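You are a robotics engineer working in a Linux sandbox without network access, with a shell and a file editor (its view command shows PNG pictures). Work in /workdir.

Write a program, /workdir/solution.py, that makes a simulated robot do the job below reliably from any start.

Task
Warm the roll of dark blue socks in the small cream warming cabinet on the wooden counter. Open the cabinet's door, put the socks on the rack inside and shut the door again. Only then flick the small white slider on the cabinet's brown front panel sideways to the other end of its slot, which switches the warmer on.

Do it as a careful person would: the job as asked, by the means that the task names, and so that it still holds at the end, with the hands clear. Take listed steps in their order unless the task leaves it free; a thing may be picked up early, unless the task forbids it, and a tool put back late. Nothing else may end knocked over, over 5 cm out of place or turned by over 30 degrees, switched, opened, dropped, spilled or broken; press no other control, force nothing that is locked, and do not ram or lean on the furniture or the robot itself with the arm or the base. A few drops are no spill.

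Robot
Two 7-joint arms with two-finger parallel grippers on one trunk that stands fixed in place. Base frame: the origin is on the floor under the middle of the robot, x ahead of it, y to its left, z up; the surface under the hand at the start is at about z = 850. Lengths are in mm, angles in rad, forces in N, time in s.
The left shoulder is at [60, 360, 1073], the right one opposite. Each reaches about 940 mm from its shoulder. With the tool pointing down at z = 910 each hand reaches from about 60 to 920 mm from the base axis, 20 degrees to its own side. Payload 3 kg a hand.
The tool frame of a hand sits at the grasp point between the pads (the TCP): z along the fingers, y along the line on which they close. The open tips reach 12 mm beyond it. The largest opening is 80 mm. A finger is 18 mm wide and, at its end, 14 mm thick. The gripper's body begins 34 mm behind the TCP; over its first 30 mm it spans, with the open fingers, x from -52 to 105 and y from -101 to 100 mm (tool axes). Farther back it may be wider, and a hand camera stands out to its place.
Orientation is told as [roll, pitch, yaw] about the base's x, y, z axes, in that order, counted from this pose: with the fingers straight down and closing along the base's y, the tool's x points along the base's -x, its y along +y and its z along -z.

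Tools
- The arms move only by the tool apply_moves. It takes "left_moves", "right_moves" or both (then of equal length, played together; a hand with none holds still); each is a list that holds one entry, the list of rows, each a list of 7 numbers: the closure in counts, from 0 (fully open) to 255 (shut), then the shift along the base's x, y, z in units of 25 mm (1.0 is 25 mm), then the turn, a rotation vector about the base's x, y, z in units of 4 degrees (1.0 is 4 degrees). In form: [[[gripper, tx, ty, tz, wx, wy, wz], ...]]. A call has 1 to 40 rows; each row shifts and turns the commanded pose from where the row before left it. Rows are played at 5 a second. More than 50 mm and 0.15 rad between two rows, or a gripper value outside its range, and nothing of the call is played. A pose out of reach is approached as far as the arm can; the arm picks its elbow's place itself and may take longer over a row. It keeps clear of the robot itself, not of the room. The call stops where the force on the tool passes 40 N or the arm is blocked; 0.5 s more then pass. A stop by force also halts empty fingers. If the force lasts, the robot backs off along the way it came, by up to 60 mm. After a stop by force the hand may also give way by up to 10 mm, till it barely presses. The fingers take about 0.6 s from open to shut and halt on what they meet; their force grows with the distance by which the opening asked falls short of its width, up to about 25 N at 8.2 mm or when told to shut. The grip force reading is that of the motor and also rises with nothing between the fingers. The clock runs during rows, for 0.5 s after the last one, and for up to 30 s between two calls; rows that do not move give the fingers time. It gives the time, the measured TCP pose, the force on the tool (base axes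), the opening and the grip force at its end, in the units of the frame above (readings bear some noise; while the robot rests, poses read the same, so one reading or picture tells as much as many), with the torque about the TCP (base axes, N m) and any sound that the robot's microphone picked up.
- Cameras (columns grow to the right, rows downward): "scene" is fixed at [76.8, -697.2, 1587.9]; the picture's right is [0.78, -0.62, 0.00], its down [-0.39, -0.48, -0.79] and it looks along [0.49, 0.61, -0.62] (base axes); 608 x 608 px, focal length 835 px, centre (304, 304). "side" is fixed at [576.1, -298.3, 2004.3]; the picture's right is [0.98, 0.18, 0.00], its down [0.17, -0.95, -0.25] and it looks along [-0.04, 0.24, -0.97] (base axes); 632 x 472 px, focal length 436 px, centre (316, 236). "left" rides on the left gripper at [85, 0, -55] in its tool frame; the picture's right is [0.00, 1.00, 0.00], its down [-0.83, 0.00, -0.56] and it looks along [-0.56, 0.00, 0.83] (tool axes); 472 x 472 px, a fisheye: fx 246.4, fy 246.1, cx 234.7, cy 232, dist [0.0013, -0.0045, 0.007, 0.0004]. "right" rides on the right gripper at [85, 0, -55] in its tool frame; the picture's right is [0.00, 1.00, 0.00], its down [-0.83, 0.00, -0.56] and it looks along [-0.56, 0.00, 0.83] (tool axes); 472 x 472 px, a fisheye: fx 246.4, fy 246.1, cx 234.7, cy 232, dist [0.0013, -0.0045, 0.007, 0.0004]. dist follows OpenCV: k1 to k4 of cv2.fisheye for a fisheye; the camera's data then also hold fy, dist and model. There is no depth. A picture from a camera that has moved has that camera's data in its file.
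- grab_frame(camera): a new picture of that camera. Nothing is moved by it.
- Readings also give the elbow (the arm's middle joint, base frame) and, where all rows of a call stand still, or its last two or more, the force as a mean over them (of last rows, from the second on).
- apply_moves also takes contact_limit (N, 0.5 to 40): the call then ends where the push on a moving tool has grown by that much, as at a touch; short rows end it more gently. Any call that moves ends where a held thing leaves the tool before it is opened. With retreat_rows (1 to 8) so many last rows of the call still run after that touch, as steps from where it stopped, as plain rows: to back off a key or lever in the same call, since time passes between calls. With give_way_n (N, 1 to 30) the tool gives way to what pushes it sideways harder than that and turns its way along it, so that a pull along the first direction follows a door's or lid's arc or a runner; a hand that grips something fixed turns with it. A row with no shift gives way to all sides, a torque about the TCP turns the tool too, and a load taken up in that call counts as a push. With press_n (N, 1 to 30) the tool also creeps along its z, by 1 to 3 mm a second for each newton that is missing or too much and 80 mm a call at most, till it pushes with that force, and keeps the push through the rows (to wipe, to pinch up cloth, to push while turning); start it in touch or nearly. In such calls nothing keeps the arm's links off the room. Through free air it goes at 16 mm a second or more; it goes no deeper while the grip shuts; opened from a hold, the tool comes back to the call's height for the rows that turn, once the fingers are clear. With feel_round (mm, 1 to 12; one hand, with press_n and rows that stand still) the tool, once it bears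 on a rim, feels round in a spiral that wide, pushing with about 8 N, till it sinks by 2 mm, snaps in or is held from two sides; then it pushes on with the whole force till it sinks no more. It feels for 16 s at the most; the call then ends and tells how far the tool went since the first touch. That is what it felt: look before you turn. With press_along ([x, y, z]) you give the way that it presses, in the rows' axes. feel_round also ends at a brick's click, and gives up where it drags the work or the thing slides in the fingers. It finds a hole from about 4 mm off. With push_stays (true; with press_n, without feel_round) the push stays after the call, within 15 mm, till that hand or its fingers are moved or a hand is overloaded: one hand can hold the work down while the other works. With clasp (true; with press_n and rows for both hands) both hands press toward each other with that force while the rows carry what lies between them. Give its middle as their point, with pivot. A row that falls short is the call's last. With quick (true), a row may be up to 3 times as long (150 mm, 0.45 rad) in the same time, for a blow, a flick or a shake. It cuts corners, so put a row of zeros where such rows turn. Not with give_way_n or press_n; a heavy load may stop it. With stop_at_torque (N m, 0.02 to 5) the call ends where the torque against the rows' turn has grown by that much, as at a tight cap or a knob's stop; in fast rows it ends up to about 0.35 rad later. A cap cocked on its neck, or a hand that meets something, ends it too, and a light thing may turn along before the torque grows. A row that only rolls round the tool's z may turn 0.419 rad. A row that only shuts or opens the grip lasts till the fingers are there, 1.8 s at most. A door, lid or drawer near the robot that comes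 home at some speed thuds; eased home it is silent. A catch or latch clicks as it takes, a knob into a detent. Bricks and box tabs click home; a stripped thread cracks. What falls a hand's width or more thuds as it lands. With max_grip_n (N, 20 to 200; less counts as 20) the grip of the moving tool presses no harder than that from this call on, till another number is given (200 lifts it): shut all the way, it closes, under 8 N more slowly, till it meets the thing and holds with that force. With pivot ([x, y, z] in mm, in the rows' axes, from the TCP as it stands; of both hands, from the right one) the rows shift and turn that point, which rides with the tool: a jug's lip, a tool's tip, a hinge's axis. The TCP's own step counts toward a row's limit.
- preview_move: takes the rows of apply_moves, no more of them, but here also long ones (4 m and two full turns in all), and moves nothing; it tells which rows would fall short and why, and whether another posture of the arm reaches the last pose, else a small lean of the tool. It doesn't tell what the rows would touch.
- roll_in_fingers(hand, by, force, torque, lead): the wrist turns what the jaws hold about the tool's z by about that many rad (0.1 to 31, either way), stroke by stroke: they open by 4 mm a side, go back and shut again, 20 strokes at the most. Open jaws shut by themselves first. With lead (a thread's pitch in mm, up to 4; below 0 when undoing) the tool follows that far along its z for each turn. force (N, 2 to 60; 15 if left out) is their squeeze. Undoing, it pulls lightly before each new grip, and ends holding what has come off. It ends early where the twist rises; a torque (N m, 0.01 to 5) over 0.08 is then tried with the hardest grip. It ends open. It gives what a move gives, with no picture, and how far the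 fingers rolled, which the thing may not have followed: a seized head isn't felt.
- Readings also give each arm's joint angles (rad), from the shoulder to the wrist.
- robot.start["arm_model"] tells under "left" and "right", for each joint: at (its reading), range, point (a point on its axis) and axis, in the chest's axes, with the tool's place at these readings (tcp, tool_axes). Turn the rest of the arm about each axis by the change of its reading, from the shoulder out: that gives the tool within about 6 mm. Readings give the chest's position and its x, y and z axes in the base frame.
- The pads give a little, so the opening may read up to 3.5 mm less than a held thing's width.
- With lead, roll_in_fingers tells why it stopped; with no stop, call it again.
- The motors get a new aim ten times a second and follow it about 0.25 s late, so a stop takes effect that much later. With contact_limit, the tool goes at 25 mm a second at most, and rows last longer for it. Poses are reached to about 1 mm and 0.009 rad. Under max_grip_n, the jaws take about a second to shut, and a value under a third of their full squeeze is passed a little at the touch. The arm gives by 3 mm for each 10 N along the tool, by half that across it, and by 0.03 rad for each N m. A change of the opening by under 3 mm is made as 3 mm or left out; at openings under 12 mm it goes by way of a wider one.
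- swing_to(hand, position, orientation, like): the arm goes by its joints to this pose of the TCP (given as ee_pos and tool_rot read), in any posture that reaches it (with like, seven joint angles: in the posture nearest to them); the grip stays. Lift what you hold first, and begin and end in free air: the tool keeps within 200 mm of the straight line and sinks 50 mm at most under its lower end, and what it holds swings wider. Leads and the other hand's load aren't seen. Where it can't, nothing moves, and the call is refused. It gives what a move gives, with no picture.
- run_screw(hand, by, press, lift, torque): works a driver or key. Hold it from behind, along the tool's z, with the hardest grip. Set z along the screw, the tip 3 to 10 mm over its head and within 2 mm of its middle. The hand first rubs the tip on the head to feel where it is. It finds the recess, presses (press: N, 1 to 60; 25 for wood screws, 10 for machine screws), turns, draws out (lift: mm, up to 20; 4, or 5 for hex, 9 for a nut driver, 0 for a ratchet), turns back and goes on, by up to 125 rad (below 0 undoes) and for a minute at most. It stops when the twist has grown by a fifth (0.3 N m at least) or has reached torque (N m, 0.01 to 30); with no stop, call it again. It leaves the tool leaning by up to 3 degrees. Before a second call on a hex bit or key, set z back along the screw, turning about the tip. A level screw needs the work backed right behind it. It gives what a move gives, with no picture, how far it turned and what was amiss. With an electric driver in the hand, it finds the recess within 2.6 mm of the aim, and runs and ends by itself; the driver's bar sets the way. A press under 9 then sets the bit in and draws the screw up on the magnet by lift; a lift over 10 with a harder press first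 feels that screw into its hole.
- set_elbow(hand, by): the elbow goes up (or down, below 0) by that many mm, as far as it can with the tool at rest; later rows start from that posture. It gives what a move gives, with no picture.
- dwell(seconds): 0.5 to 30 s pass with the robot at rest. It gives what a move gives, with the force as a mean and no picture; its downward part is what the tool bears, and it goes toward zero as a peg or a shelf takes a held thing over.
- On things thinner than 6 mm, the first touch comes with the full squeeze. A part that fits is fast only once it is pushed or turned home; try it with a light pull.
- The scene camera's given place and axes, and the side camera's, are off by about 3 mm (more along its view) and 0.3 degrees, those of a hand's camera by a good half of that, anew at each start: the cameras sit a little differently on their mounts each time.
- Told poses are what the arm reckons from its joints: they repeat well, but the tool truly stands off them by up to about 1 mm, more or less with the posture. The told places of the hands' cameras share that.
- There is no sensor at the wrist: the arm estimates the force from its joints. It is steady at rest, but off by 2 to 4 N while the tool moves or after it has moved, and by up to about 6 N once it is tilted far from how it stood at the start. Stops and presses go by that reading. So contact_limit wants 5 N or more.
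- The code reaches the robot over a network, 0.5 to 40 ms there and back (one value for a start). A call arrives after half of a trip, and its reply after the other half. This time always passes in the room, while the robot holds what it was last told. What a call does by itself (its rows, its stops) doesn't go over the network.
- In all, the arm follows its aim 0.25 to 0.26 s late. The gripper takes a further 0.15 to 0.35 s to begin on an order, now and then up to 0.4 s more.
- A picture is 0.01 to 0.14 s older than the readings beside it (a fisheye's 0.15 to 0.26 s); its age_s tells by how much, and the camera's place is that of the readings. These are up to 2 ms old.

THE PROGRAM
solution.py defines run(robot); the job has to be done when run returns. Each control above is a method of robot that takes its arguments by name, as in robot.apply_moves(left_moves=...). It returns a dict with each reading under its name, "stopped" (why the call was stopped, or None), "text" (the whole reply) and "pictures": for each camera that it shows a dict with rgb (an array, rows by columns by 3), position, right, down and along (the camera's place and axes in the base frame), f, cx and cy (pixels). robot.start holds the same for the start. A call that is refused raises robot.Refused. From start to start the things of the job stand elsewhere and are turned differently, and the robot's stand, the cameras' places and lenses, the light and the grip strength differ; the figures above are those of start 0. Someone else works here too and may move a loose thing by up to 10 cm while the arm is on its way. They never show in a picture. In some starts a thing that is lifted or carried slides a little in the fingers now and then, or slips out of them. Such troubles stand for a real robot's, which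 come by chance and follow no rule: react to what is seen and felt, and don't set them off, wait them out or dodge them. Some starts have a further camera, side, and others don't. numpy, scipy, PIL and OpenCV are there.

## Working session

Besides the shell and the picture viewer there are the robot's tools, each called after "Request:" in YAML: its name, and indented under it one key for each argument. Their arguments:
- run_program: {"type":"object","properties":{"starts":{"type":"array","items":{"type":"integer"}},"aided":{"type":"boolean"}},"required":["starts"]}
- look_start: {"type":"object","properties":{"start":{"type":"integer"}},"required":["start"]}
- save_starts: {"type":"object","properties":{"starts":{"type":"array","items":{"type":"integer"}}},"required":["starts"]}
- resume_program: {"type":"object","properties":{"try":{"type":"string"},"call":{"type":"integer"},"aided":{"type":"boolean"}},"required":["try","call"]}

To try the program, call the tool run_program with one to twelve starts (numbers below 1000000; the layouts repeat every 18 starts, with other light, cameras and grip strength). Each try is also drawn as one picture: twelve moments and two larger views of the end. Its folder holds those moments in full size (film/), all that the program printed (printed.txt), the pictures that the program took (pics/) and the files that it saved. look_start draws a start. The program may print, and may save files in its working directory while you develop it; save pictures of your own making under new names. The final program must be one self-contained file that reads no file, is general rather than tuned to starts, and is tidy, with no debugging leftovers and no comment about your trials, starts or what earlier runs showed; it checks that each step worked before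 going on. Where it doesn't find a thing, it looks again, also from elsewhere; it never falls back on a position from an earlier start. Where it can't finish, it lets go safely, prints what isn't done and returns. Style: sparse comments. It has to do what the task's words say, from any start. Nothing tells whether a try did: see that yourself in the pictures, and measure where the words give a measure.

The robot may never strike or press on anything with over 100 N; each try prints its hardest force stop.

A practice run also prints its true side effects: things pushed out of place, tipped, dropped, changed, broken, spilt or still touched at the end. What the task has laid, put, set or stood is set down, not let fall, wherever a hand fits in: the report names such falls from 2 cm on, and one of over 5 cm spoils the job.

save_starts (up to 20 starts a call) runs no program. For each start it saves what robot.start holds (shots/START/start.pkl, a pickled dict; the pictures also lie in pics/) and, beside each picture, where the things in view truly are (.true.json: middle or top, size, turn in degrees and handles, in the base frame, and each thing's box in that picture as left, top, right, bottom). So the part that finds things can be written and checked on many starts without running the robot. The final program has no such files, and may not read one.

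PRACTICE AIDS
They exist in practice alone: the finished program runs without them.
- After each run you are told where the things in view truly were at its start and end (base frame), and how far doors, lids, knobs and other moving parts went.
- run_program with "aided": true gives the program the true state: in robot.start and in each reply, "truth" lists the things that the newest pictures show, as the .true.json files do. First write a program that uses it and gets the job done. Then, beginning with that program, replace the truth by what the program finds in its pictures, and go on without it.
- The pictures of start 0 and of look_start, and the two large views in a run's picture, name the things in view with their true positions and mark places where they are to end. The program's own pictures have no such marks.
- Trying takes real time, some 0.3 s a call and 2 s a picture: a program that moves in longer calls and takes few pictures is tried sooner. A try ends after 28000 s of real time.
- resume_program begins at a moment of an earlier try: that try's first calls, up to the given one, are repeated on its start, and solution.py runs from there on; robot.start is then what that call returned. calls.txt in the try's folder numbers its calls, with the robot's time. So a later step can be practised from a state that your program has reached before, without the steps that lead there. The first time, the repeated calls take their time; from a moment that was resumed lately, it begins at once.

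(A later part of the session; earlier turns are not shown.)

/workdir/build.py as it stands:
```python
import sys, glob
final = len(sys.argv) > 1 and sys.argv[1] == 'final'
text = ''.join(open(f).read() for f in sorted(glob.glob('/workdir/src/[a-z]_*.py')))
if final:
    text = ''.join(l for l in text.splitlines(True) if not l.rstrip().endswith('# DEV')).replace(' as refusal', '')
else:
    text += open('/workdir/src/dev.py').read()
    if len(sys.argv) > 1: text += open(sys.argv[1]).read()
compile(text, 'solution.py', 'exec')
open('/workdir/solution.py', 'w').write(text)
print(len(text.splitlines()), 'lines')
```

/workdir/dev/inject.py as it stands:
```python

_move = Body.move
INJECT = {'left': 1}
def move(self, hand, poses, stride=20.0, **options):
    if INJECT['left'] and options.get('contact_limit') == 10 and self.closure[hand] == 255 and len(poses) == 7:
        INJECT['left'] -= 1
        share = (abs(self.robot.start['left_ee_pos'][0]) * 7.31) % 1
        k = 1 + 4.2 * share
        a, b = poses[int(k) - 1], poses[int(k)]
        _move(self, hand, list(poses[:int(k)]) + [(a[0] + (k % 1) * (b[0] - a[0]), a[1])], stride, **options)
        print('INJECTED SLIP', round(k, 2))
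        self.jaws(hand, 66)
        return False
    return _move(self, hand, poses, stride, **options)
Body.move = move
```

```bash
cd /workdir && cat src/e_view.py src/f_cabinet.py src/g_socks.py
```

```text
class View:
    """A picture with its camera, and the spheres of the robot that may hide things in it."""

    def __init__(self, picture, centres, radii):
        self.data, self.eye = picture, np.array(picture["position"], float)
        self.axes = np.array([picture["right"], picture["down"], picture["along"]], float)
        self.fisheye = picture.get("model") == "fisheye"
        self.rgb = np.asarray(picture["rgb"], np.float32)
        self.log = np.log(cv2.GaussianBlur(self.rgb, (0, 0), 0.7) + 8)
        height, width = self.rgb.shape[:2]
        columns, rows = np.meshgrid(np.arange(width), np.arange(height))
        self.rays = self.ray(columns, rows).astype(np.float32)
        self.free = np.ones((height, width), bool)
        if self.fisheye:
            self.free = self.rays @ self.axes[2] > np.cos(1.0)
        for centre, radius in zip(centres - self.eye, radii):
            distance = np.linalg.norm(centre)
            if distance > radius + 16:
                self.free &= self.rays @ centre.astype(np.float32) < np.sqrt(distance ** 2 - (radius + 2) ** 2)
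        self.free[[0, -1]] = self.free[:, [0, -1]] = False

    def doubt(self, point):
        """How far the camera's mounting may shift the point, as a vector along each of the camera's axes."""
        across = np.hypot(3, rad(0.3) * np.linalg.norm(point - self.eye))
        return (0.55 if self.fisheye else 1) * np.array([[across], [across], [6]]) * self.axes

    def bend(self, angle):
        return 1 + sum(k * angle ** (2 * n + 2) for n, k in enumerate(self.data["dist"]))

    def project(self, points):
        x, y, z = np.moveaxis((points - self.eye) @ self.axes.T, -1, 0)
        scale = 1 / np.maximum(z, 1e-3)
        if self.fisheye:
            radius = np.hypot(x, y) + 1e-9
            angle = np.arctan2(radius, z)
            scale = angle * self.bend(np.minimum(angle, 1.5)) / radius
        data = self.data
        return np.stack([data["cx"] + data["f"] * x * scale, data["cy"] + data.get("fy", data["f"]) * y * scale], -1)

    def ray(self, column, row):
        data = self.data
        x, y = (column - data["cx"]) / data["f"], (row - data["cy"]) / data.get("fy", data["f"])
        z = np.ones_like(x)
        if self.fisheye:
            radius = angle = np.hypot(x, y) + 1e-9
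            for _ in range(4):
                angle = radius / self.bend(angle)
            z = radius / np.tan(angle)
        rays = np.stack([x, y, z], -1) @ self.axes
        return rays / np.linalg.norm(rays, axis=-1, keepdims=True)

    @staticmethod
    def nearest(image, pixels):
        column = np.clip(np.rint(pixels[..., 0]), 0, image.shape[1] - 1).astype(int)
        return image[np.clip(np.rint(pixels[..., 1]), 0, image.shape[0] - 1).astype(int), column]

    @staticmethod
    def smooth(image, pixels):
        return ndimage.map_coordinates(image, [pixels[..., 1], pixels[..., 0]], order=1, mode="nearest")


def box_entry(eye, offsets, box):
    """The share of each offset after which its ray from the eye enters the box; inf if it misses."""
    low, high = ((np.array(corner) - eye) / np.where(offsets == 0, 1e-9, offsets) for corner in box)
    enter, leave = np.minimum(low, high).max(-1), np.maximum(low, high).min(-1)
    return np.where((enter < leave) & (enter > 0), enter, np.inf)


def grid(*axes):
    return np.array(list(itertools.product(*axes)), float)


FRONT, TOP, RIGHT = (-1, 0, 0), (0, 0, 1), (0, -1, 0)
# Mean and spread of log(R/G), log(G/B) and log(G).
COLOURS = {"cream": ((0.06, 0.11, 5.25), (0.08, 0.08, 0.4)),
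           "brown": ((0.44, 0.46, 4.05), (0.09, 0.12, 0.5)),
           "wood": ((0.31, 0.49, 4.85), (0.07, 0.08, 0.35))}
PATCHES = (("cream", FRONT, 1, grid([0], [-15, -110, -200, -295], [880, 970, 1062])),
           ("cream", TOP, 1, grid([30, 130, 240], [-15, -150, -295], [1080])),
           ("brown", FRONT, 2, grid([2], [-322, -376], [920, 995, 1066])),
           ("brown", TOP, 2, grid([15, 130, 240], [-322, -376], [1080])),
           ("brown", RIGHT, 1, grid([20, 130, 240], [-388], [880, 1060])),
           ("wood", TOP, 1, grid([-45, -160], [40, -100, -240, -380], [850])))


def locate_cabinet(views):
    """Rough places of the shut cabinet by its colours, likeliest first."""
    maps = []
    for view in views:
        features = np.dstack([view.log[..., 0] - view.log[..., 1], view.log[..., 1] - view.log[..., 2],
                              view.log[..., 1]])
        maps.append({name: view.free * (2 * np.exp(-(((features - mean) / spread) ** 2).sum(-1) / 6) - 0.8)
                     for name, (mean, spread) in COLOURS.items()})

    def score(spots, yaw):
        axes, total = turn_z(yaw), np.zeros(len(spots))
        origins = np.c_[spots, np.zeros(len(spots))] + axes @ (0, 250, 0)
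        for (view, likeness), (colour, normal, weight, points) in itertools.product(zip(views, maps), PATCHES):
            facing = ((view.eye - origins) @ axes - points[0]) @ normal > 30
            pixels = view.project(origins[facing, None] + points @ axes.T)
            total[facing] += weight * view.nearest(likeness[colour], pixels).sum(1)
        best = int(np.argmax(total))
        return total[best], spots[best], Frame(*origins[best, :2], yaw)

    spots = grid(np.arange(0, 1150, 25), np.arange(-1000, 1001, 25))
    coarse = sorted((score(spots, yaw) for yaw in rad(np.arange(-100, 101, 10))), key=lambda hit: -hit[0])
    around = grid(*[np.arange(-36, 37, 6)] * 2)
    fine = [max((score(spot + around, frame.yaw + change) for change in rad(np.arange(-6, 7, 2))),
                key=lambda hit: hit[0]) for _, spot, frame in coarse[:3]]
    return [frame for _, _, frame in sorted(fine, key=lambda hit: -hit[0])]


def edge(start, end, count, bright, normal, on_door=False, radius=0.0):
    """Rows of: point, direction, way to the brighter side, face normal, on the door, radius of a bar."""
    along = np.subtract(end, start) / np.linalg.norm(np.subtract(end, start))
    return [(*point, *along, *bright, *normal, on_door, radius) for point in np.linspace(start, end, count)]


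EDGES = np.array(
    edge((-0.7, -326, 1052), (-0.7, -371, 1052), 6, (0, 0, -1), FRONT)
    + edge((-0.7, -326, 1026), (-0.7, -371, 1026), 6, (0, 0, 1), FRONT)
    + edge((-0.7, -321.4, 1031), (-0.7, -321.4, 1047), 4, (0, -1, 0), FRONT)
    + edge((-0.7, -376.7, 1031), (-0.7, -376.7, 1047), 4, (0, 1, 0), FRONT)
    + edge((30, -308.8, 1078.5), (250, -308.8, 1078.5), 12, (0, 1, 0), TOP)
    + edge((18, -20, 1078.3), (18, -295, 1078.3), 12, (1, 0, 0), TOP)
    + edge((0.3, -12, 863.8), (0.3, -295, 863.8), 16, (0, 0, 1), FRONT, True)
    + edge((1, -306, 875), (1, -306, 1065), 12, (0, 1, 0), FRONT, True)
    + edge((0, -1.8, 875), (0, -1.8, 1065), 10, (0, -1, 0), FRONT, True)
    + edge((14.7, -20, 1076.5), (14.7, -295, 1076.5), 12, (-1, 0, 0), TOP, True)
    + edge(HANDLE - 32 * UP, HANDLE + 32 * UP, 6, (0, 1, 0), FRONT, True, 5)
    + edge(HANDLE - 32 * UP, HANDLE + 32 * UP, 6, (0, -1, 0), FRONT, True, 5))


def place_edges(state):
    """The edges' vectors in the base frame for state = (x, y, yaw, door angle, height error)."""
    vectors = EDGES[:, :12].reshape(-1, 4, 3)
    placed = np.where(EDGES[:, 12, None, None] > 0, vectors @ turn_z(state[2] - state[3]).T,
                      vectors @ turn_z(state[2]).T)
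    placed[:, 0] += (state[0], state[1], state[4])
    return placed.transpose(1, 0, 2)


def hidden(eye, points, cabinet, door, boxes=(CABINET_BOX, PANEL_BOX)):
    solids = [(cabinet, box) for box in boxes] + [(cabinet.swung(door), DOOR_BOX)]
    return np.any([box_entry(frame.from_base(eye), (points - eye) @ frame.axes, box) < 1
                   for frame, box in solids], 0)


def match_edges(view, state, reach):
    """For each edge point in view: the step in brightness that lies within reach mm of it, if any."""
    points, along, bright, normal = place_edges(state)
    sight = view.eye - points
    distance = np.linalg.norm(sight, axis=1)
    across = np.cross(along, sight)
    across *= (np.sign((across * bright).sum(1)) / np.linalg.norm(across, axis=1).clip(1e-9))[:, None]
    rim = across * EDGES[:, 13:]
    pixels, tangent = view.project(points + rim), view.project(points + rim + along)
    way = view.project(points + rim + across) - pixels
    tangent = (tangent - pixels) / np.linalg.norm(tangent - pixels, axis=1).clip(1e-9)[:, None]
    way -= tangent * (way * tangent).sum(1)[:, None]
    scale = np.linalg.norm(way, axis=1).clip(1e-6)
    way /= scale[:, None]
    seen = (((sight * normal).sum(1) > 0.12 * distance) & view.nearest(view.free, pixels)
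            & ~hidden(view.eye, points + 3 * normal + 3 * bright, Frame(*state[:3]), state[3]))
    offsets = np.maximum(reach * scale, 2)[:, None] * np.linspace(-1, 1, 61)
    line = pixels[:, None] + offsets[..., None] * way[:, None]
    light, dark = (np.mean([view.smooth(view.rgb[..., 2], line + side * way[:, None] + k * tangent[:, None])
                            for k in (-1, 0, 1)], 0) for side in (1, -1))
    step = (light - dark) * view.nearest(view.free, line)
    best = np.argmax(step * (1 - 0.5 * np.linspace(-1, 1, 61) ** 2), 1)
    pick = np.arange(len(points)), best
    found = seen & (step[pick] > 6 + 0.08 * light[pick]) & (best > 0) & (best < 60)
    noise = 0.8 + 0.7 * distance / view.data["f"]
    return seen, found, rim, line[pick], way / scale[:, None], noise


def fit_cabinet(views, cabinet, door, reaches, yaw_spread=0.004, door_spread=1e-4):
    """Fit the cabinet's edges to the pictures, each camera being a little off its given place.

    Gives the cabinet's frame, the door's angle, how many edge points agree, and their share.
    """
    prior = np.array([*cabinet.origin[:2], cabinet.yaw, door])
    spread = np.array([reaches[0], reaches[0], yaw_spread, door_spread])
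    doubts = [view.doubt(cabinet.to_base(HANDLE)) for view in views]

    def states(change):
        shifts = [offset @ doubt for offset, doubt in zip(change[4:].reshape(-1, 3), doubts)]
        return [np.r_[prior + spread * change[:4] + (x, y, 0, 0), z] for x, y, z in shifts]

    def misses(change):
        return np.concatenate([(((view.project(place_edges(state)[0] + rim) - target) * way).sum(1) / noise)[found]
                               for view, state, (_, found, rim, target, way, noise)
                               in zip(views, states(change), matches)])

    def residuals(change):
        miss = misses(change)
        return np.r_[miss / np.sqrt(np.hypot(1, miss * 4 / reach)) / 2, change]

    best = np.zeros(4 + 3 * len(views))
    for reach in reaches:
        matches = [match_edges(view, state, reach) for view, state in zip(views, states(best))]
        best = optimize.least_squares(residuals, best, max_nfev=8, ftol=1e-3).x
    agreeing, (x, y, yaw, door) = int((np.abs(misses(best)) < 1.5).sum()), prior + spread * best[:4]
    return Frame(x, y, yaw), door, agreeing, agreeing / max(1, sum(match[0].sum() for match in matches))


def find_cabinet(views, guesses, least):
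    """The shut cabinet's frame, fitted from the guesses and from around them; None if too few edge points agree."""
    def fit_widely(frames):
        return [fit_cabinet(views, frame, 0, (25, 14, 8, 4, 3), 0.06) for frame in frames]

    def merit(fit):
        return fit[2] * fit[3] ** 2

    fits = [fit_cabinet(views, guesses[0], 0, (14, 8, 4, 3))] if len(guesses) == 1 else fit_widely(guesses)
    for _ in range(2):
        best, *_, share = max(fits, key=merit)
        if share < 0.85:
            fits += fit_widely(Frame(*best.to_base((x, y, 0))[:2], best.yaw + turn) for x, y, turn in NUDGES)
    best, _, agreeing, share = max(fits, key=merit)
    report(None, 'fit%d' % len(fits), best, 0, agreeing, share)  # DEV
    return best if agreeing >= least and share >= 0.7 else None


NUDGES = ((0, 0, 0), (20, 0, 0), (-20, 0, 0), (0, 20, 0), (0, -20, 0), (-20, 0, 0.08), (20, 0, -0.08))


def find_door(views, cabinet):
    """The door's angle that its edges bear out best, or None if they bear out none well."""
    def support(angle):
        matches = [match_edges(view, np.array([*cabinet.origin[:2], cabinet.yaw, angle, 0]), 7) for view in views]
        return sum((2 * found - 1.0)[seen & (EDGES[:, 12] > 0)].sum() for seen, found, *_ in matches)

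    angles = rad(np.arange(0, 106, 1.5))
    supports = ndimage.gaussian_filter1d([support(angle) for angle in angles], 0.8)
    print('SUPPORT', supports.max().round(), supports[abs(angles - angles[supports.argmax()]) > 0.15].max().round())  # DEV
    if supports.max() < 10:
        return None
    return max(0.0, fit_cabinet(views, cabinet, angles[np.argmax(supports)], (6, 4, 3), door_spread=0.03)[1])


def find_knob(view, cabinet):
    """Where along its slot the white knob stands, or None if it isn't seen."""
    places = np.arange(SLIDER_ENDS[1] - 18, SLIDER_ENDS[0] + 18, 0.5)
    pixels = view.project(cabinet.to_base(grid([KNOB_FRONT], places, SLIDER_Z + np.arange(-3, 4, 2))))
    white = view.smooth(view.rgb[..., 2], pixels).reshape(len(places), -1).mean(1)
    window = ndimage.uniform_filter1d(white, int(2 * KNOB_WIDTH))
    labels, _ = ndimage.label(white > (window.max() + np.percentile(white, 30)) / 2)
    knob = places[labels == max(1, labels[np.argmax(window)])]
    if window.max() < 1.6 * np.percentile(white, 30) or not 0.6 < len(knob) / 2 / KNOB_WIDTH < 1.6:
        return None
    return knob.mean()


class Socks(Frame):
    """The roll's middle, its heading and the rise of its axis."""

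    def __init__(self, x, y, z, yaw, pitch=0.0):
        super().__init__(x, y, yaw)
        self.middle, self.pitch = np.array([x, y, z]), pitch
        self.along = self.axes @ (np.cos(pitch), 0, np.sin(pitch))
        self.foot = z - (SOCKS_Z - COUNTER_Z) * np.cos(pitch) - (ROLL_HALF - ROLL_ROUND / 2) * abs(np.sin(pitch))

    def like(self, other):
        """The same lie, told with the heading that is nearer to the other's."""
        if np.cos(self.yaw - other.yaw) >= 0:
            return self
        return Socks(*self.middle, self.yaw + np.pi, -self.pitch)

    def distance(self, points):
        offset = points - self.middle
        axial = offset @ self.along
        radial = np.sqrt(np.maximum((offset ** 2).sum(-1) - axial ** 2, 0)) - ROLL_RADIUS + ROLL_ROUND
        axial = np.abs(axial) - ROLL_HALF + ROLL_ROUND
        return (np.hypot(np.maximum(radial, 0), np.maximum(axial, 0))
                + np.minimum(np.maximum(radial, axial), 0) - ROLL_ROUND)

    def ray_miss(self, eye, rays):
        depths = (rays @ (self.middle - eye))[:, None] + np.linspace(-52, 52, 35)
        return self.distance(eye + depths[..., None] * rays[:, None]).min(1)

    def share_in(self, view, mask):
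        inner = self.middle + grid(*[np.arange(-40, 41, 8)] * 3)
        return view.nearest(mask, view.project(inner[self.distance(inner) < -3])).mean()

    def still_in(self, view):
        """Whether the picture is dark and cold in colour where the roll should be; that holds in deep shade too."""
        red, blue = view.log[..., 0], view.log[..., 2]
        print('STILL', round(self.share_in(view, (blue > red - 0.05) & (red < np.log(70))), 2))  # DEV
        return self.share_in(view, (blue > red - 0.05) & (red < np.log(70))) > 0.85


def blue_patches(view):
    """Masks of the deep blue patches in a picture, with their parts that shade turns black but without reflections."""
    red, green, blue = np.moveaxis(view.log, -1, 0)
    blueness = blue - (red + green) / 2
    bluish = ndimage.binary_opening(blueness > 0.25)
    deep = bluish & (blue - green > 0.35) & (green - red > 0.08)
    black = view.free & (red < np.log(14)) & (blue > red - 0.1)
    labels, _ = ndimage.label(bluish | ndimage.binary_opening(black))
    for label in np.flatnonzero(np.bincount(labels[deep], minlength=1) > 25):
        mask = labels == label
        core = mask & bluish
        if deep[mask].sum() > 0.25 * core.sum():
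            near = ndimage.distance_transform_edt(~core) < 0.3 * np.sqrt(core.sum())
            pale = (blueness < 0.6 * np.median(blueness[core])) & (red > np.log(22))
            kept = ndimage.binary_dilation(ndimage.binary_opening(~pale & mask, iterations=2), iterations=2)
            yield ndimage.binary_fill_holes(mask & near & (kept if core.sum() > 1500 else True))


def sight_socks(view, cabinet):
    """The largest blue patch that could be the roll on the counter: area, rough place and mask."""
    found = []
    for mask in blue_patches(view):
        ray = view.rays[mask].mean(0)
        depth = (SOCKS_Z + 10 - view.eye[2]) / min(ray[2], -1e-6)
        place = view.eye + depth * ray
        area = mask.sum() * (depth / view.data["f"]) ** 2
        if box_distance(cabinet.from_base(place), COUNTER_BOX) < 75 and 500 < area < 14000:
            found.append((area, place, mask))
    return max(found, key=lambda hit: hit[0], default=None)


def outline(view, mask):
    contour = max(cv2.findContours(mask.astype(np.uint8), cv2.RETR_EXTERNAL, cv2.CHAIN_APPROX_NONE)[0], key=len)
    columns, rows = contour[::len(contour) // 60 + 1, 0].T
    return view.rays[rows, columns][view.free[rows, columns]].astype(float)


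def find_socks(views, cabinet):
    """Fit the roll to its outlines. Gives it with the share of it that is seen, or (None, 0)."""
    sights = [(view, *hit) for view in views for hit in [sight_socks(view, cabinet)] if hit]
    if not sights:
        return None, 0.0
    lead, _, place, mask = max(sights, key=lambda s: min(s[1], 4000) ** 2 / np.linalg.norm(s[2] - s[0].eye))
    outlines = [(view.eye, outline(view, patch), 1 + np.linalg.norm(spot - view.eye) / 150)
                for view, _, spot, patch in sights if np.linalg.norm(spot - place) < 90]
    ray = lead.rays[mask].mean(0)
    fits = []
    for rise, pitch, slack, oddity, place_needed in LIES:
        start = lead.eye + ray * (SOCKS_Z + rise - lead.eye[2]) / ray[2]
        if box_distance(cabinet.from_base(start), place_needed) > 0:
            continue

        def residuals(state):
            roll = Socks(*state)
            misses = np.concatenate([roll.ray_miss(eye, rays) / noise for eye, rays, noise in outlines])
            # An outline that runs inside the roll may be the edge of something in front of it.
            soft = misses / np.sqrt(np.hypot(1, misses) + np.minimum(misses, 0) ** 2 / 2)
            return np.r_[soft / 2, (state[2] - start[2]) / slack, (state[4] - pitch) * 60 / slack]

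        for yaw in cabinet.yaw + rad((-55, 0, 55)):
            fit = optimize.least_squares(residuals, (*start, yaw, pitch), x_scale=(1, 1, 1, 0.03, 0.03),
                                         max_nfev=20, ftol=1e-3)
            fits.append((fit.cost + oddity, Socks(*fit.x)))
    roll = min(fits, key=lambda fit: fit[0])[1]
    return roll, max(roll.share_in(view, patch) for view, _, _, patch in sights)


# Ways the roll may lie: rise over its height on the counter, pitch, slack in both, how unlikely it is, and where.
ANYWHERE = ((-3000, -3000, 0), (3000, 3000, 3000))
LIES = ((0, 0.0, 0.5, 0, ANYWHERE),  # on the counter
        (RACK_Z - COUNTER_Z, 0.0, 0.5, 0, ((8, -330, 0), (300, 0, 3000))),  # on the rack
        (13, 0.55, 4, 1, ((-50, -330, 0), (30, 0, 3000))),  # leaning on the sill
        (13, np.pi / 2, 0.5, 4, ANYWHERE))  # on end
```

```bash
cd /workdir && python3 build.py dev/inject.py && OMP_NUM_THREADS=1 python3 dev/smoke.py 2>&1 | tail -5; cat dev/log.py; ls runs
```

```text
1394 lines
Stopped: the door could not be opened. Not done: open the door, put the socks on the rack, shut the door, switch the warmer on.
import sys, re, glob
for d in sys.argv[1:]:
  for f in sorted(glob.glob(f'/workdir/runs/{d}*/log.txt') or glob.glob(f'/workdir/runs/{d}*/printed.txt')):
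    print('=====', f.split('/')[3]); out = []; last = None; fmax = 0
    for l in open(f):
        l = l.rstrip().replace('np.float64', '').replace('array', '')
        if l.startswith(' SW'): continue
        if l.startswith('  '):
            m = re.search(r'socks \[([^\]]*)\]', l)
            F = re.search(r' F \[([^\]]*)\]', l); F = sum(float(x) ** 2 for x in F.group(1).split(',')) ** 0.5
            odd = l.endswith(("']", '"]'))
            if odd or F > 12 or ('swing' in l and float(l.split()[3]) > 35): out.append(re.sub(r'\s+', ' ', l).replace('.0', '').replace('the commanded pose', '')[:215])
        elif l.startswith(('PLAN',)): out.append(l[:l.rfind(", '[")] if "'[" in l else l)
        elif l.startswith(('STEP', 'LOOK', 'REST', 'SUPPORT')): pass
        elif l.startswith('ROUTE'):
            if ' 42 ' not in l or 'None' in l: out.append(l)
        elif l.startswith('FOLLOW'):
            if float(l.split()[1]) < 0.4: out.append(l)
        elif l.startswith('STILL'):
            if float(l.split()[1]) < 0.85: out.append(l)
        elif l.startswith('SOCKS'):
            m = re.search(r'err \[([^\]]*)\] (-?\d+)', l)
            if not m or max(abs(float(x)) for x in m.group(1).split()) > 8 or abs(int(m.group(2))) > 8: out.append(l)
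        elif l.startswith('FIT'):
            m = re.search(r'err \[([^\]]*)\] (-?[\d.]+)', l)
            if not m or max(abs(float(x)) for x in m.group(1).split()) > (5 if 'survey' in l else 3) or abs(float(m.group(2))) > 0.7: out.append(l)
        else: out.append(l[:200])
    print('\n'.join(out))
002_start0
003_start0
004_start0
007_start0
008_start1
008_start2
008_start3
008_start4
008_start5
008_start6
009_start2
010_start4
010_start5
010_start6
010_start7
010_start8
010_start9
011_start10
011_start11
011_start12
011_start13
011_start14
011_start15
011_start16
011_start17
012_start18
012_start19
012_start20
012_start21
012_start22
012_start23
012_start24
012_start25
013_start18
013_start19
013_start20
013_start21
013_start22
013_start23
013_start24
013_start25
014_start26
014_start27
014_start29
014_start30
014_start31
014_start34
014_start39
014_start40
```

```bash
cd /workdir && cat dev/smoke.py; OMP_NUM_THREADS=1 python3 dev/smoke.py 2>&1 | tail; tail -40 log.txt | cut -c1-220
```

```text
# kinematic stand-in for the robot: start pictures only; catches name errors in the first steps
import runpy, pickle, numpy as np, os, copy
from scipy.spatial.transform import Rotation
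os.makedirs('/tmp/smoke', exist_ok=True); os.chdir('/tmp/smoke')
if os.path.exists('log.txt'): os.remove('log.txt')
M = runpy.run_path('/workdir/solution.py')
S = pickle.load(open('/workdir/shots/0/start.pkl', 'rb'))
class R:
    class Refused(Exception): pass
    start = S
    def __init__(s): s.s = dict(S); s.s.update(stopped=None, text=''); s.n = 0
    def out(s):
        s.n += 1
        if s.n > 60: s.n = -1000; raise s.Refused('smoke end')
        return dict(s.s)
    def dwell(s, seconds): return s.out()
    def grab_frame(s, camera): return S
    def swing_to(s, hand, position, orientation, like):
        s.s.update({hand + '_ee_pos': position, hand + '_tool_rot': orientation, hand + '_joint angles': like}); return s.out()
    def apply_moves(s, **k):
        h = 'left' if 'left_moves' in k else 'right'; rows = np.array(k[h + '_moves'][0])
        s.s[h + '_ee_pos'] = (np.array(s.s[h + '_ee_pos']) + 25 * rows[:, 1:4].sum(0)).tolist()
        s.s[h + '_opening'] = 80 * (1 - rows[-1, 0] / 255); return s.out()
M['run'](R())
Stopped: the door could not be opened. Not done: open the door, put the socks on the rack, shut the door, switch the warmer on.tail: cannot open 'log.txt' for reading: No such file or directory
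```

```bash
cd /workdir && grep -v "^ SW\|swing" /tmp/smoke/log.txt | cut -c1-200 | head -70
```

```text
STEP find the cabinet
FIT fit3 [731.3 241.2] 0.02 door 0.0 303 0.93
SOCKS (array([ -90., -596.,  880.]), -70, 0) 0.98
STEP open the door
PLAN handle ('left', (-20, -20, 60, False), 1.0, '[-1.27 -1.33  1.71  1.98  2.25  0.5  -1.01]')
REST right [131. 118.  79. 135.  86. 132. 130. 129. 100.]
ROUTE right 42 2
  l play3 t 0.0 [467.3, 259.7, 1121.9] F [0.0, 0.0, 0.0] op 33.88235294117648 0.2  ['']
ROUTE left 42 3
LOOK 1 () 0.0
FIT fit1 [731.4 241.3] 0.02 door 0.0 232 0.85
FOLLOW 1.12
  l play1 t 0.0 [646.1830165266671, -10.517986325140289, 1003.5] F [0.0, 0.0, 0.0] op 33.88235294117648 0.2  ['']
  l play4 t 0.0 [699.0862172252143, -29.753405630401687, 971.0] F [0.0, 0.0, 0.0] op 33.88235294117648 0.2  ['']
  l play3 t 0.0 [699.0862172252143, -29.753405630401687, 971.0] F [0.0, 0.0, 0.0] op 0.0 0.2  ['']
  l play3 t 0.0 [699.0862172252143, -29.753405630401687, 971.0] F [0.0, 0.0, 0.0] op 33.88235294117648 0.2  ['']
  l play3 t 0.0 [650.2524935034784, -11.99763396400655, 1001.0] F [0.0, 0.0, 0.0] op 33.88235294117648 0.2  ['']
LOOK 2 () 0.0
SUPPORT 101.0 -9.0
DOOR 0.05826162395020189
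PLAN handle ('left', (-20, -20, 60, False), 1.0, '[-1.34 -1.09  1.84  1.93  2.27  0.33 -1.24]')
REST right [140. 102.  82. 140.  91. 136. 135. 133. 111.]
ROUTE left 42 8
LOOK 3 () 0.0
FIT fit1 [731.4 241.3] 0.02 door 0.0 232 0.85
FOLLOW 1.26
  l play1 t 0.0 [646.1813271574626, -10.510614982757328, 1003.5] F [0.0, 0.0, 0.0] op 33.88235294117648 0.2  ['']
  l play4 t 0.0 [699.0832920967283, -29.749432658610115, 971.0] F [0.0, 0.0, 0.0] op 33.88235294117648 0.2  ['']
  l play3 t 0.0 [699.0832920967283, -29.749432658610115, 971.0] F [0.0, 0.0, 0.0] op 0.0 0.2  ['']
  l play3 t 0.0 [699.0832920967283, -29.749432658610115, 971.0] F [0.0, 0.0, 0.0] op 33.88235294117648 0.2  ['']
  l play4 t 0.0 [650.2507090758677, -11.990524034745999, 1001.0] F [0.0, 0.0, 0.0] op 33.88235294117648 0.2  ['']
LOOK 4 () 0.0
SUPPORT 101.0 -9.0
DOOR 0.05889081030124995
PLAN handle ('left', (-20, 0, 60, False), 1.0, '[-1.44 -0.88  1.99  1.87  2.37  0.18 -1.53]')
REST right [140.  99.  82. 140.  91. 136. 135. 133. 119.]
ROUTE left 42 3
LOOK 5 () 0.0
FIT fit1 [731.5 241.3] 0.01 door 0.0 228 0.85
FOLLOW 1.02
  l play1 t 0.0 [646.2040002296048, -10.485761190077334, 1003.5] F [0.0, 0.0, 0.0] op 33.88235294117648 0.2  ['']
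  l play4 t 0.0 [699.1027472826312, -29.73342495012716, 971.0] F [0.0, 0.0, 0.0] op 33.88235294117648 0.2  ['']
  l play3 t 0.0 [699.1027472826312, -29.73342495012716, 971.0] F [0.0, 0.0, 0.0] op 0.0 0.2  ['']
  l play3 t 0.0 [699.1027472826312, -29.73342495012716, 971.0] F [0.0, 0.0, 0.0] op 33.88235294117648 0.2  ['']
  l play3 t 0.0 [650.2731346182992, -11.966350710081166, 1001.0] F [0.0, 0.0, 0.0] op 33.88235294117648 0.2  ['']
LOOK 6 () 0.0
SUPPORT 104.0 -8.0
DOOR 0.05959646033923161
PLAN handle ('left', (-20, -10, 60, False), 0.92, '[-1.58 -0.73  2.14  1.8   2.6   0.07 -1.93]')
REST right [140. 116.  82. 140.  91. 136. 135. 133. 132.]
ROUTE left 42 3
LOOK 7 () 0.0
FIT fit1 [731.5 241.3] -0.0 door 0.0 228 0.85
FOLLOW 0.92
  l play1 t 0.0 [646.2065417877607, -10.470483934130701, 1003.5] F [0.0, 0.0, 0.0] op 33.88235294117648 0.2  ['']
  l play4 t 0.0 [699.1019880943223, -29.72721678343973, 971.0] F [0.0, 0.0, 0.0] op 33.88235294117648 0.2  ['']
  l play3 t 0.0 [699.1019880943223, -29.72721678343973, 971.0] F [0.0, 0.0, 0.0] op 0.0 0.2  ['']
  l play3 t 0.0 [699.1019880943223, -29.72721678343973, 971.0] F [0.0, 0.0, 0.0] op 33.88235294117648 0.2  ['']
  l play3 t 0.0 [650.2754222728809, -11.951771076385242, 1001.0] F [0.0, 0.0, 0.0] op 33.88235294117648 0.2  ['']
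LOOK 8 () 0.0
SUPPORT 105.0 -7.0
DOOR 0.06070041427844467
PLAN handle ('left', (-30, 10, 60, False), 0.89, '[-1.74 -0.55  2.29  1.87  2.55  0.19 -2.16]')
REST right [140. 136.  82. 140.  91. 136. 135. 133. 132.]
ROUTE left 42 3
LOOK 9 () 0.0
FIT fit15 [731.4 241.2] -0.01 door 0.0 225 0.85
FOLLOW 0.89
  l play1 t 0.0 [650.2265196613705, -1.6467812812608678, 1003.5] F [0.0, 0.0, 0.0] op 33.88235294117648 0.2  ['']
  l play4 t 0.0 [698.973186112718, -29.798379990411746, 971.0] F [0.0, 0.0, 0.0] op 33.88235294117648 0.2  ['']
```

Request:
run_program:
  starts: [26,30,31,32,38,45]
  aided: true

```text
start 26: the program ran to its end; ended at 302 s after 180 calls; force stops 1, the hardest at 40 N; side effects: none; picture: runs/015_start26/film.png
truly, at the start (base frame, mm): towel warmer door middle [690.0, 434.0, 971.0], turned to 0.0 degrees (shut 0.0, open 105.0); rolled socks middle [627.0, 54.0, 880.0], turned 34.0 degrees; towel warmer switch middle [675.0, 247.0, 960.0], slid to 0.0 (shut 0.0, open 14.0); green hot towel middle [613.0, -163.0, 853.0], its own corners [[541.0, -74.0, 853.0], [525.0, -230.0, 853.0], [681.0, -249.0, 853.0], [697.0, -92.0, 853.0]], 100% lying open
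truly, at the end (base frame, mm): towel warmer door middle [690.0, 434.0, 971.0], turned to 0.0 degrees (shut 0.0, open 105.0); towel warmer switch middle [675.0, 233.0, 960.0], slid to 14.0 (shut 0.0, open 14.0); spray bottle trigger middle [600.0, -613.0, 1075.0], turned to -0.0 degrees (shut 0.0, open 20.0); spray bottle middle [600.0, -650.0, 985.0], turned -90.0 degrees
truly, parts that move: towel warmer door turns from 0 (shut) to 105 (open) degrees: 0 at the start, 0 to 89.9 on the way, 0 at the end; towel warmer switch slides from 0 (shut) to 14 (open) mm: 0 at the start, 0 to 14 on the way, 14 at the end; spray bottle trigger turns from 0 (shut) to 20 (open) degrees: -0 at the start, -0 to -0 on the way, -0 at the end; refill pump slides from 0 (shut) to 30 (open) mm: -0 at the start, -0 to -0 on the way, -0 at the end
Done: the socks are on the rack, the door is shut and the warmer is on.

start 30: the program ran to its end; ended at 311 s after 198 calls; force stops 0; side effects: none; picture: runs/015_start30/film.png
truly, at the start (base frame, mm): towel warmer door middle [740.0, 184.0, 971.0], turned to 0.0 degrees (shut 0.0, open 105.0); rolled socks middle [600.0, -190.0, 880.0], turned -91.0 degrees; towel warmer switch middle [724.0, -3.0, 960.0], slid to 0.0 (shut 0.0, open 14.0); green hot towel middle [663.0, -413.0, 853.0], its own corners [[591.0, -324.0, 853.0], [575.0, -481.0, 853.0], [731.0, -499.0, 853.0], [747.0, -343.0, 853.0]], 100% lying open; towel warmer middle [866.0, 145.0, 965.0], turned -90.0 degrees; rechargeable battery middle [840.0, -420.0, 874.0], turned 180.0 degrees; battery charger middle [922.0, -320.0, 874.0], turned -90.0 degrees
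truly, at the end (base frame, mm): towel warmer door middle [739.0, 184.0, 971.0], turned to 0.0 degrees (shut 0.0, open 105.0); towel warmer switch middle [724.0, -17.0, 960.0], slid to 14.0 (shut 0.0, open 14.0); spray bottle trigger middle [650.0, -864.0, 1075.0], turned to -0.0 degrees (shut 0.0, open 20.0); rinsing cup middle [670.0, -660.0, 894.0], turned 180.0 degrees
truly, parts that move: towel warmer door turns from 0 (shut) to 105 (open) degrees: 0 at the start, 0 to 90.5 on the way, 0 at the end; towel warmer switch slides from 0 (shut) to 14 (open) mm: 0 at the start, 0 to 14 on the way, 14 at the end; second linen door turns from 0 (shut) to 105 (open) degrees: 0 at the start, 0 to 0 on the way, 0 at the end; spray bottle trigger turns from 0 (shut) to 20 (open) degrees: -0 at the start, -0 to -0 on the way, -0 at the end
Done: the socks are on the rack, the door is shut and the warmer is on.

start 31: the program ran to its end; ended at 272 s after 167 calls; force stops 0; side effects: none; picture: runs/015_start31/film.png
truly, at the start (base frame, mm): towel warmer door middle [393.0, 795.0, 971.0], turned to 0.0 degrees (shut 0.0, open 105.0); rolled socks middle [658.0, 450.0, 880.0], turned -54.0 degrees; towel warmer switch middle [514.0, 652.0, 960.0], slid to 0.0 (shut 0.0, open 14.0)
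truly, at the end (base frame, mm): towel warmer door middle [393.0, 795.0, 971.0], turned to 0.0 degrees (shut 0.0, open 105.0); towel warmer switch middle [524.0, 642.0, 960.0], slid to 14.0 (shut 0.0, open 14.0)
truly, parts that move: towel warmer door turns from 0 (shut) to 105 (open) degrees: 0 at the start, 0 to 90.5 on the way, 0 at the end; towel warmer switch slides from 0 (shut) to 14 (open) mm: 0 at the start, 0 to 14 on the way, 14 at the end
Done: the socks are on the rack, the door is shut and the warmer is on.

start 32: the program ran to its end; ended at 228 s after 137 calls; force stops 0; side effects: none; picture: runs/015_start32/film.png
truly, at the start (base frame, mm): towel warmer door middle [690.0, 434.0, 971.0], turned to 0.0 degrees (shut 0.0, open 105.0); rolled socks middle [576.0, 78.0, 880.0], turned 34.0 degrees; towel warmer switch middle [675.0, 247.0, 960.0], slid to 0.0 (shut 0.0, open 14.0); green hot towel middle [613.0, -163.0, 853.0], its own corners [[541.0, -74.0, 853.0], [525.0, -230.0, 853.0], [681.0, -249.0, 853.0], [697.0, -93.0, 853.0]], 100% lying open
truly, at the end (base frame, mm): towel warmer door middle [690.0, 434.0, 971.0], turned to 0.0 degrees (shut 0.0, open 105.0); towel warmer switch middle [675.0, 233.0, 960.0], slid to 14.0 (shut 0.0, open 14.0); spray bottle trigger middle [600.0, -614.0, 1075.0], turned to -0.0 degrees (shut 0.0, open 20.0); spray bottle middle [600.0, -650.0, 985.0], turned -90.0 degrees
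truly, parts that move: towel warmer door turns from 0 (shut) to 105 (open) degrees: 0 at the start, 0 to 90.4 on the way, 0 at the end; towel warmer switch slides from 0 (shut) to 14 (open) mm: 0 at the start, 0 to 14 on the way, 14 at the end; spray bottle trigger turns from 0 (shut) to 20 (open) degrees: -0 at the start, -0 to -0 on the way, -0 at the end; refill pump slides from 0 (shut) to 30 (open) mm: -0 at the start, -0 to -0 on the way, -0 at the end; second linen door turns from 0 (shut) to 105 (open) degrees: 0 at the start, 0 to 0 on the way, 0 at the end
Done: the socks are on the rack, the door is shut and the warmer is on.

start 38: the program ran to its end; ended at 229 s after 135 calls; force stops 0; side effects: none; picture: runs/015_start38/film.png
truly, at the start (base frame, mm): towel warmer door middle [865.0, -393.0, 971.0], turned to 0.0 degrees (shut 0.0, open 105.0); rolled socks middle [495.0, -585.0, 880.0], turned -60.0 degrees; towel warmer switch middle [722.0, -514.0, 960.0], slid to 0.0 (shut 0.0, open 14.0)
truly, at the end (base frame, mm): towel warmer door middle [865.0, -393.0, 971.0], turned to 0.0 degrees (shut 0.0, open 105.0); towel warmer switch middle [712.0, -524.0, 960.0], slid to 14.0 (shut 0.0, open 14.0)
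truly, parts that move: towel warmer door turns from 0 (shut) to 105 (open) degrees: 0 at the start, 0 to 80 on the way, 0 at the end; towel warmer switch slides from 0 (shut) to 14 (open) mm: 0 at the start, 0 to 14 on the way, 14 at the end; second linen door turns from 0 (shut) to 105 (open) degrees: 0 at the start, 0 to 0 on the way, 0 at the end
Done: the socks are on the rack, the door is shut and the warmer is on.

start 45: the program ran to its end; ended at 247 s after 143 calls; force stops 0; side effects: none; picture: runs/015_start45/film.png
truly, at the start (base frame, mm): towel warmer door middle [740.0, 84.0, 971.0], turned to 0.0 degrees (shut 0.0, open 105.0); rolled socks middle [792.0, -312.0, 880.0], turned -26.0 degrees; towel warmer switch middle [724.0, -103.0, 960.0], slid to 0.0 (shut 0.0, open 14.0); towel warmer middle [866.0, 45.0, 965.0], turned -90.0 degrees; starch bottle middle [967.0, -199.0, 1460.0], turned -77.0 degrees; softener refill pouch middle [969.0, -74.0, 1460.0], turned -92.0 degrees; starch bottle middle [967.0, -282.0, 1460.0], turned -88.0 degrees
truly, at the end (base frame, mm): towel warmer door middle [739.0, 83.0, 971.0], turned to 0.0 degrees (shut 0.0, open 105.0); towel warmer switch middle [724.0, -117.0, 960.0], slid to 14.0 (shut 0.0, open 14.0)
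truly, parts that move: towel warmer door turns from 0 (shut) to 105 (open) degrees: 0 at the start, 0 to 90.3 on the way, 0 at the end; towel warmer switch slides from 0 (shut) to 14 (open) mm: 0 at the start, 0 to 14 on the way, 14 at the end; hanging peg turns from -35 (shut) to 35 (open) degrees: -0 at the start, -0 to -0 on the way, -0 at the end; sock frame peg turns from 0 (shut) to 30 (open) degrees: -0 at the start, -0 to -0 on the way, -0 at the end; hanging peg turns from -35 (shut) to 35 (open) degrees: -0 at the start, -0 to -0 on the way, -0 at the end; sock frame peg turns from 0 (shut) to 30 (open) degrees: -0 at the start, -0 to -0 on the way, -0 at the end; hanging peg turns from -35 (shut) to 35 (open) degrees: -0 at the start, -0 to -0 on the way, -0 at the end; sock frame peg turns from 0 (shut) to 30 (open) degrees: -0 at the start, -0 to -0 on the way, -0 at the end
Done: the socks are on the rack, the door is shut and the warmer is on.
```

```bash
cd /workdir && python3 dev/log.py 015 | grep -v "heard: click\|^KNOB\|^Done\|^DOOR 0\|, 1.0$" | uniq -c | cut -c1-230
```

```text
      1 ===== 015_start26
      1 FIT fit1 [682.  591.6] 0.07 door 0.0 288 0.98 err [0.3 3.5] 0.07 door 0.0
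      1 PLAN socks ('left', (0, 24, -72.0, -160, 110, -140), 0.6
      1 INJECTED SLIP 2.99
      1 BACK OUT False 16
      1 PLAN socks ('left', (0, 24, -92.0, -190, 110, -140), 0.42
      1 PLAN socks ('left', (0, 24, -92.0, -190, 110, -140), 0.6
      1  l play3 t 143.7 [673.6, 434, 897] F [-3.5, 1.5, 5.4] op 40.6 29.9 door 89.9 sw 0 socks [674, 433, 896] 32 44 ['stopped in row 3 (left hand): the force on the tool passed its limit at 40 N (the readings are from aft
      1 PLAN socks ('left', (0, 24, -92.0, -160, 110, -140), 0.6
      1 FOLLOW 0.25
      1 ===== 015_start30
      2 PLAN socks ('left', (0, -12, -92.0, -190, 110, -155), 0.73
      1  l play3 t 96.5 [625.5, -225, 883] F [-1.8, -0.5, 0.4] op 42.5 30.4 door 90.4 sw 0 socks [626, -255, 880] -88 0 ['stopped in row 3 (left hand): the held thing left the tool;  is now the measured one']
      1  l play40 t 103.1 [622.3, -226.7, 923.8] F [-0.2, -0.7, -1.4] op 0 22.8 door 90.4 sw 0 socks [631, -251, 879] -72 0 ['stopped in row 11 (left hand): the held thing left the tool;  is now the measured one']
      1 BACK OUT False 6
      1 PLAN socks ('left', (0, -12, -92.0, -220, 110, -155), 0.25
      1 PLAN socks ('left', (0, -12, -72.0, -190, 110, -155), 0.66
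      1  l play7 t 154.5 [631.1, -9.7, 903.3] F [-0.2, -1.9, 7.1] op 36.7 24.8 door 90.4 sw 0 socks [643, -12, 880] -9 2 ["stopped in row 7 (left hand): the force on the tool changed by as much as was asked;  now lies on th
      1 INJECTED SLIP 3.34
      1 BACK OUT False 16
      1 PLAN socks ('left', (0, -12, -92.0, -190, 110, -155), 0.73
      1  l play24 t 189.3 [612.6, 102.5, 923.5] F [0.3, -2.6, 0] op 0 17 door 90.4 sw 0 socks [643, 95, 879] -11 20 ['stopped in row 18 (left hand): the held thing left the tool;  is now the measured one']
      1 BACK OUT False 11
      1 PLAN socks ('left', (0, -12, -92.0, -160, 110, -155), 0.73
      1 FIT fit1 [728.7 336.5] -0.03 door 0.0 41 1.0 err [-3.4 -1.5] -0.03 door 0.0
      1 ===== 015_start31
      1 PLAN handle ('left', (-30, -30, 72, False), 0.68
      1 PLAN socks ('left', (0, 24, -72.0, -160, 110, -140), 0.52
      1 FOLLOW -1.0
      1 PLAN socks ('left', (0, 24, -72.0, -190, 110, -140), 0.54
      1  l play40 t 92.3 [654.7, 415.2, 922.6] F [-3.6, 1.7, 2.1] op 33.7 0.4 door 90.3 sw 0 socks [649, 449, 880] -69 2 ['stopped in row 7 (left hand): the held thing left the tool;  is now the measured one']
      1 BACK OUT False 6
      1 PLAN socks ('left', (0, 24, -72.0, -190, 110, -140), 0.6
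      1 INJECTED SLIP 4.09
      1 BACK OUT False 17
      1 PLAN socks ('left', (0, 24, -92.0, -160, 110, -140), 0.6
      1 SOCKS (([ 103., -137.,  908.]), 23, 0) 0.99 err [11.5 -2.2 -0.1] -1
      1 PLAN handle ('left', (-30, -30, 60, True), 0.69
      1 ===== 015_start32
      1 FIT fit3 [679.2 587. ] -0.12 door 0.0 294 0.92 err [-3.4 -0.9] -0.12 door 0.0
      1 PLAN socks ('left', (0, 12, -72.0, -190, 110, -155), 0.67
      1 INJECTED SLIP 3.11
      1 BACK OUT False 16
      1 PLAN socks ('left', (0, 12, -72.0, -190, 110, -155), 0.48
      1 FOLLOW 0.34
      1 FOLLOW 0.36
      1 FOLLOW 0.07
      1 ===== 015_start38
      1 PLAN handle None
      1 PLAN handle ('right', (-30, 60, 72, True), 0.95
      1 SOCKS (([-118., -559.,  880.]), -29, 0) 0.96 err [ 2.4 -1.2  0. ] -14
      1 PLAN socks ('right', (0, 0, -92.0, -220, 110, -140), 0.73
      1 INJECTED SLIP 2.89
      1 BACK OUT False 16
      1 PLAN socks ('right', (0, 0, -92.0, -220, 110, -140), 0.52
      1 SOCKS (([ 121., -151.,  908.]), -2, 0) 0.99 err [-9.6 -2.9 -0. ] 2
      1 PLAN handle ('right', (60, -20, 72, True), 0.95
      1 ===== 015_start45
      1 PLAN socks ('right', (0, 12, -72.0, -190, 110, -140), 0.73
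      1  l swing 0.10 40 t 57.6 [388.2, 399.2, 1151.5] F [1.1, 0.6, -1.7] op 33.8 0.1 door 90.2 sw 0 socks [792, -312, 880] -26 0
      1 INJECTED SLIP 2.99
      1 BACK OUT False 16
      1 PLAN socks ('right', (0, 12, -92.0, -220, 110, -140), 0.53
```

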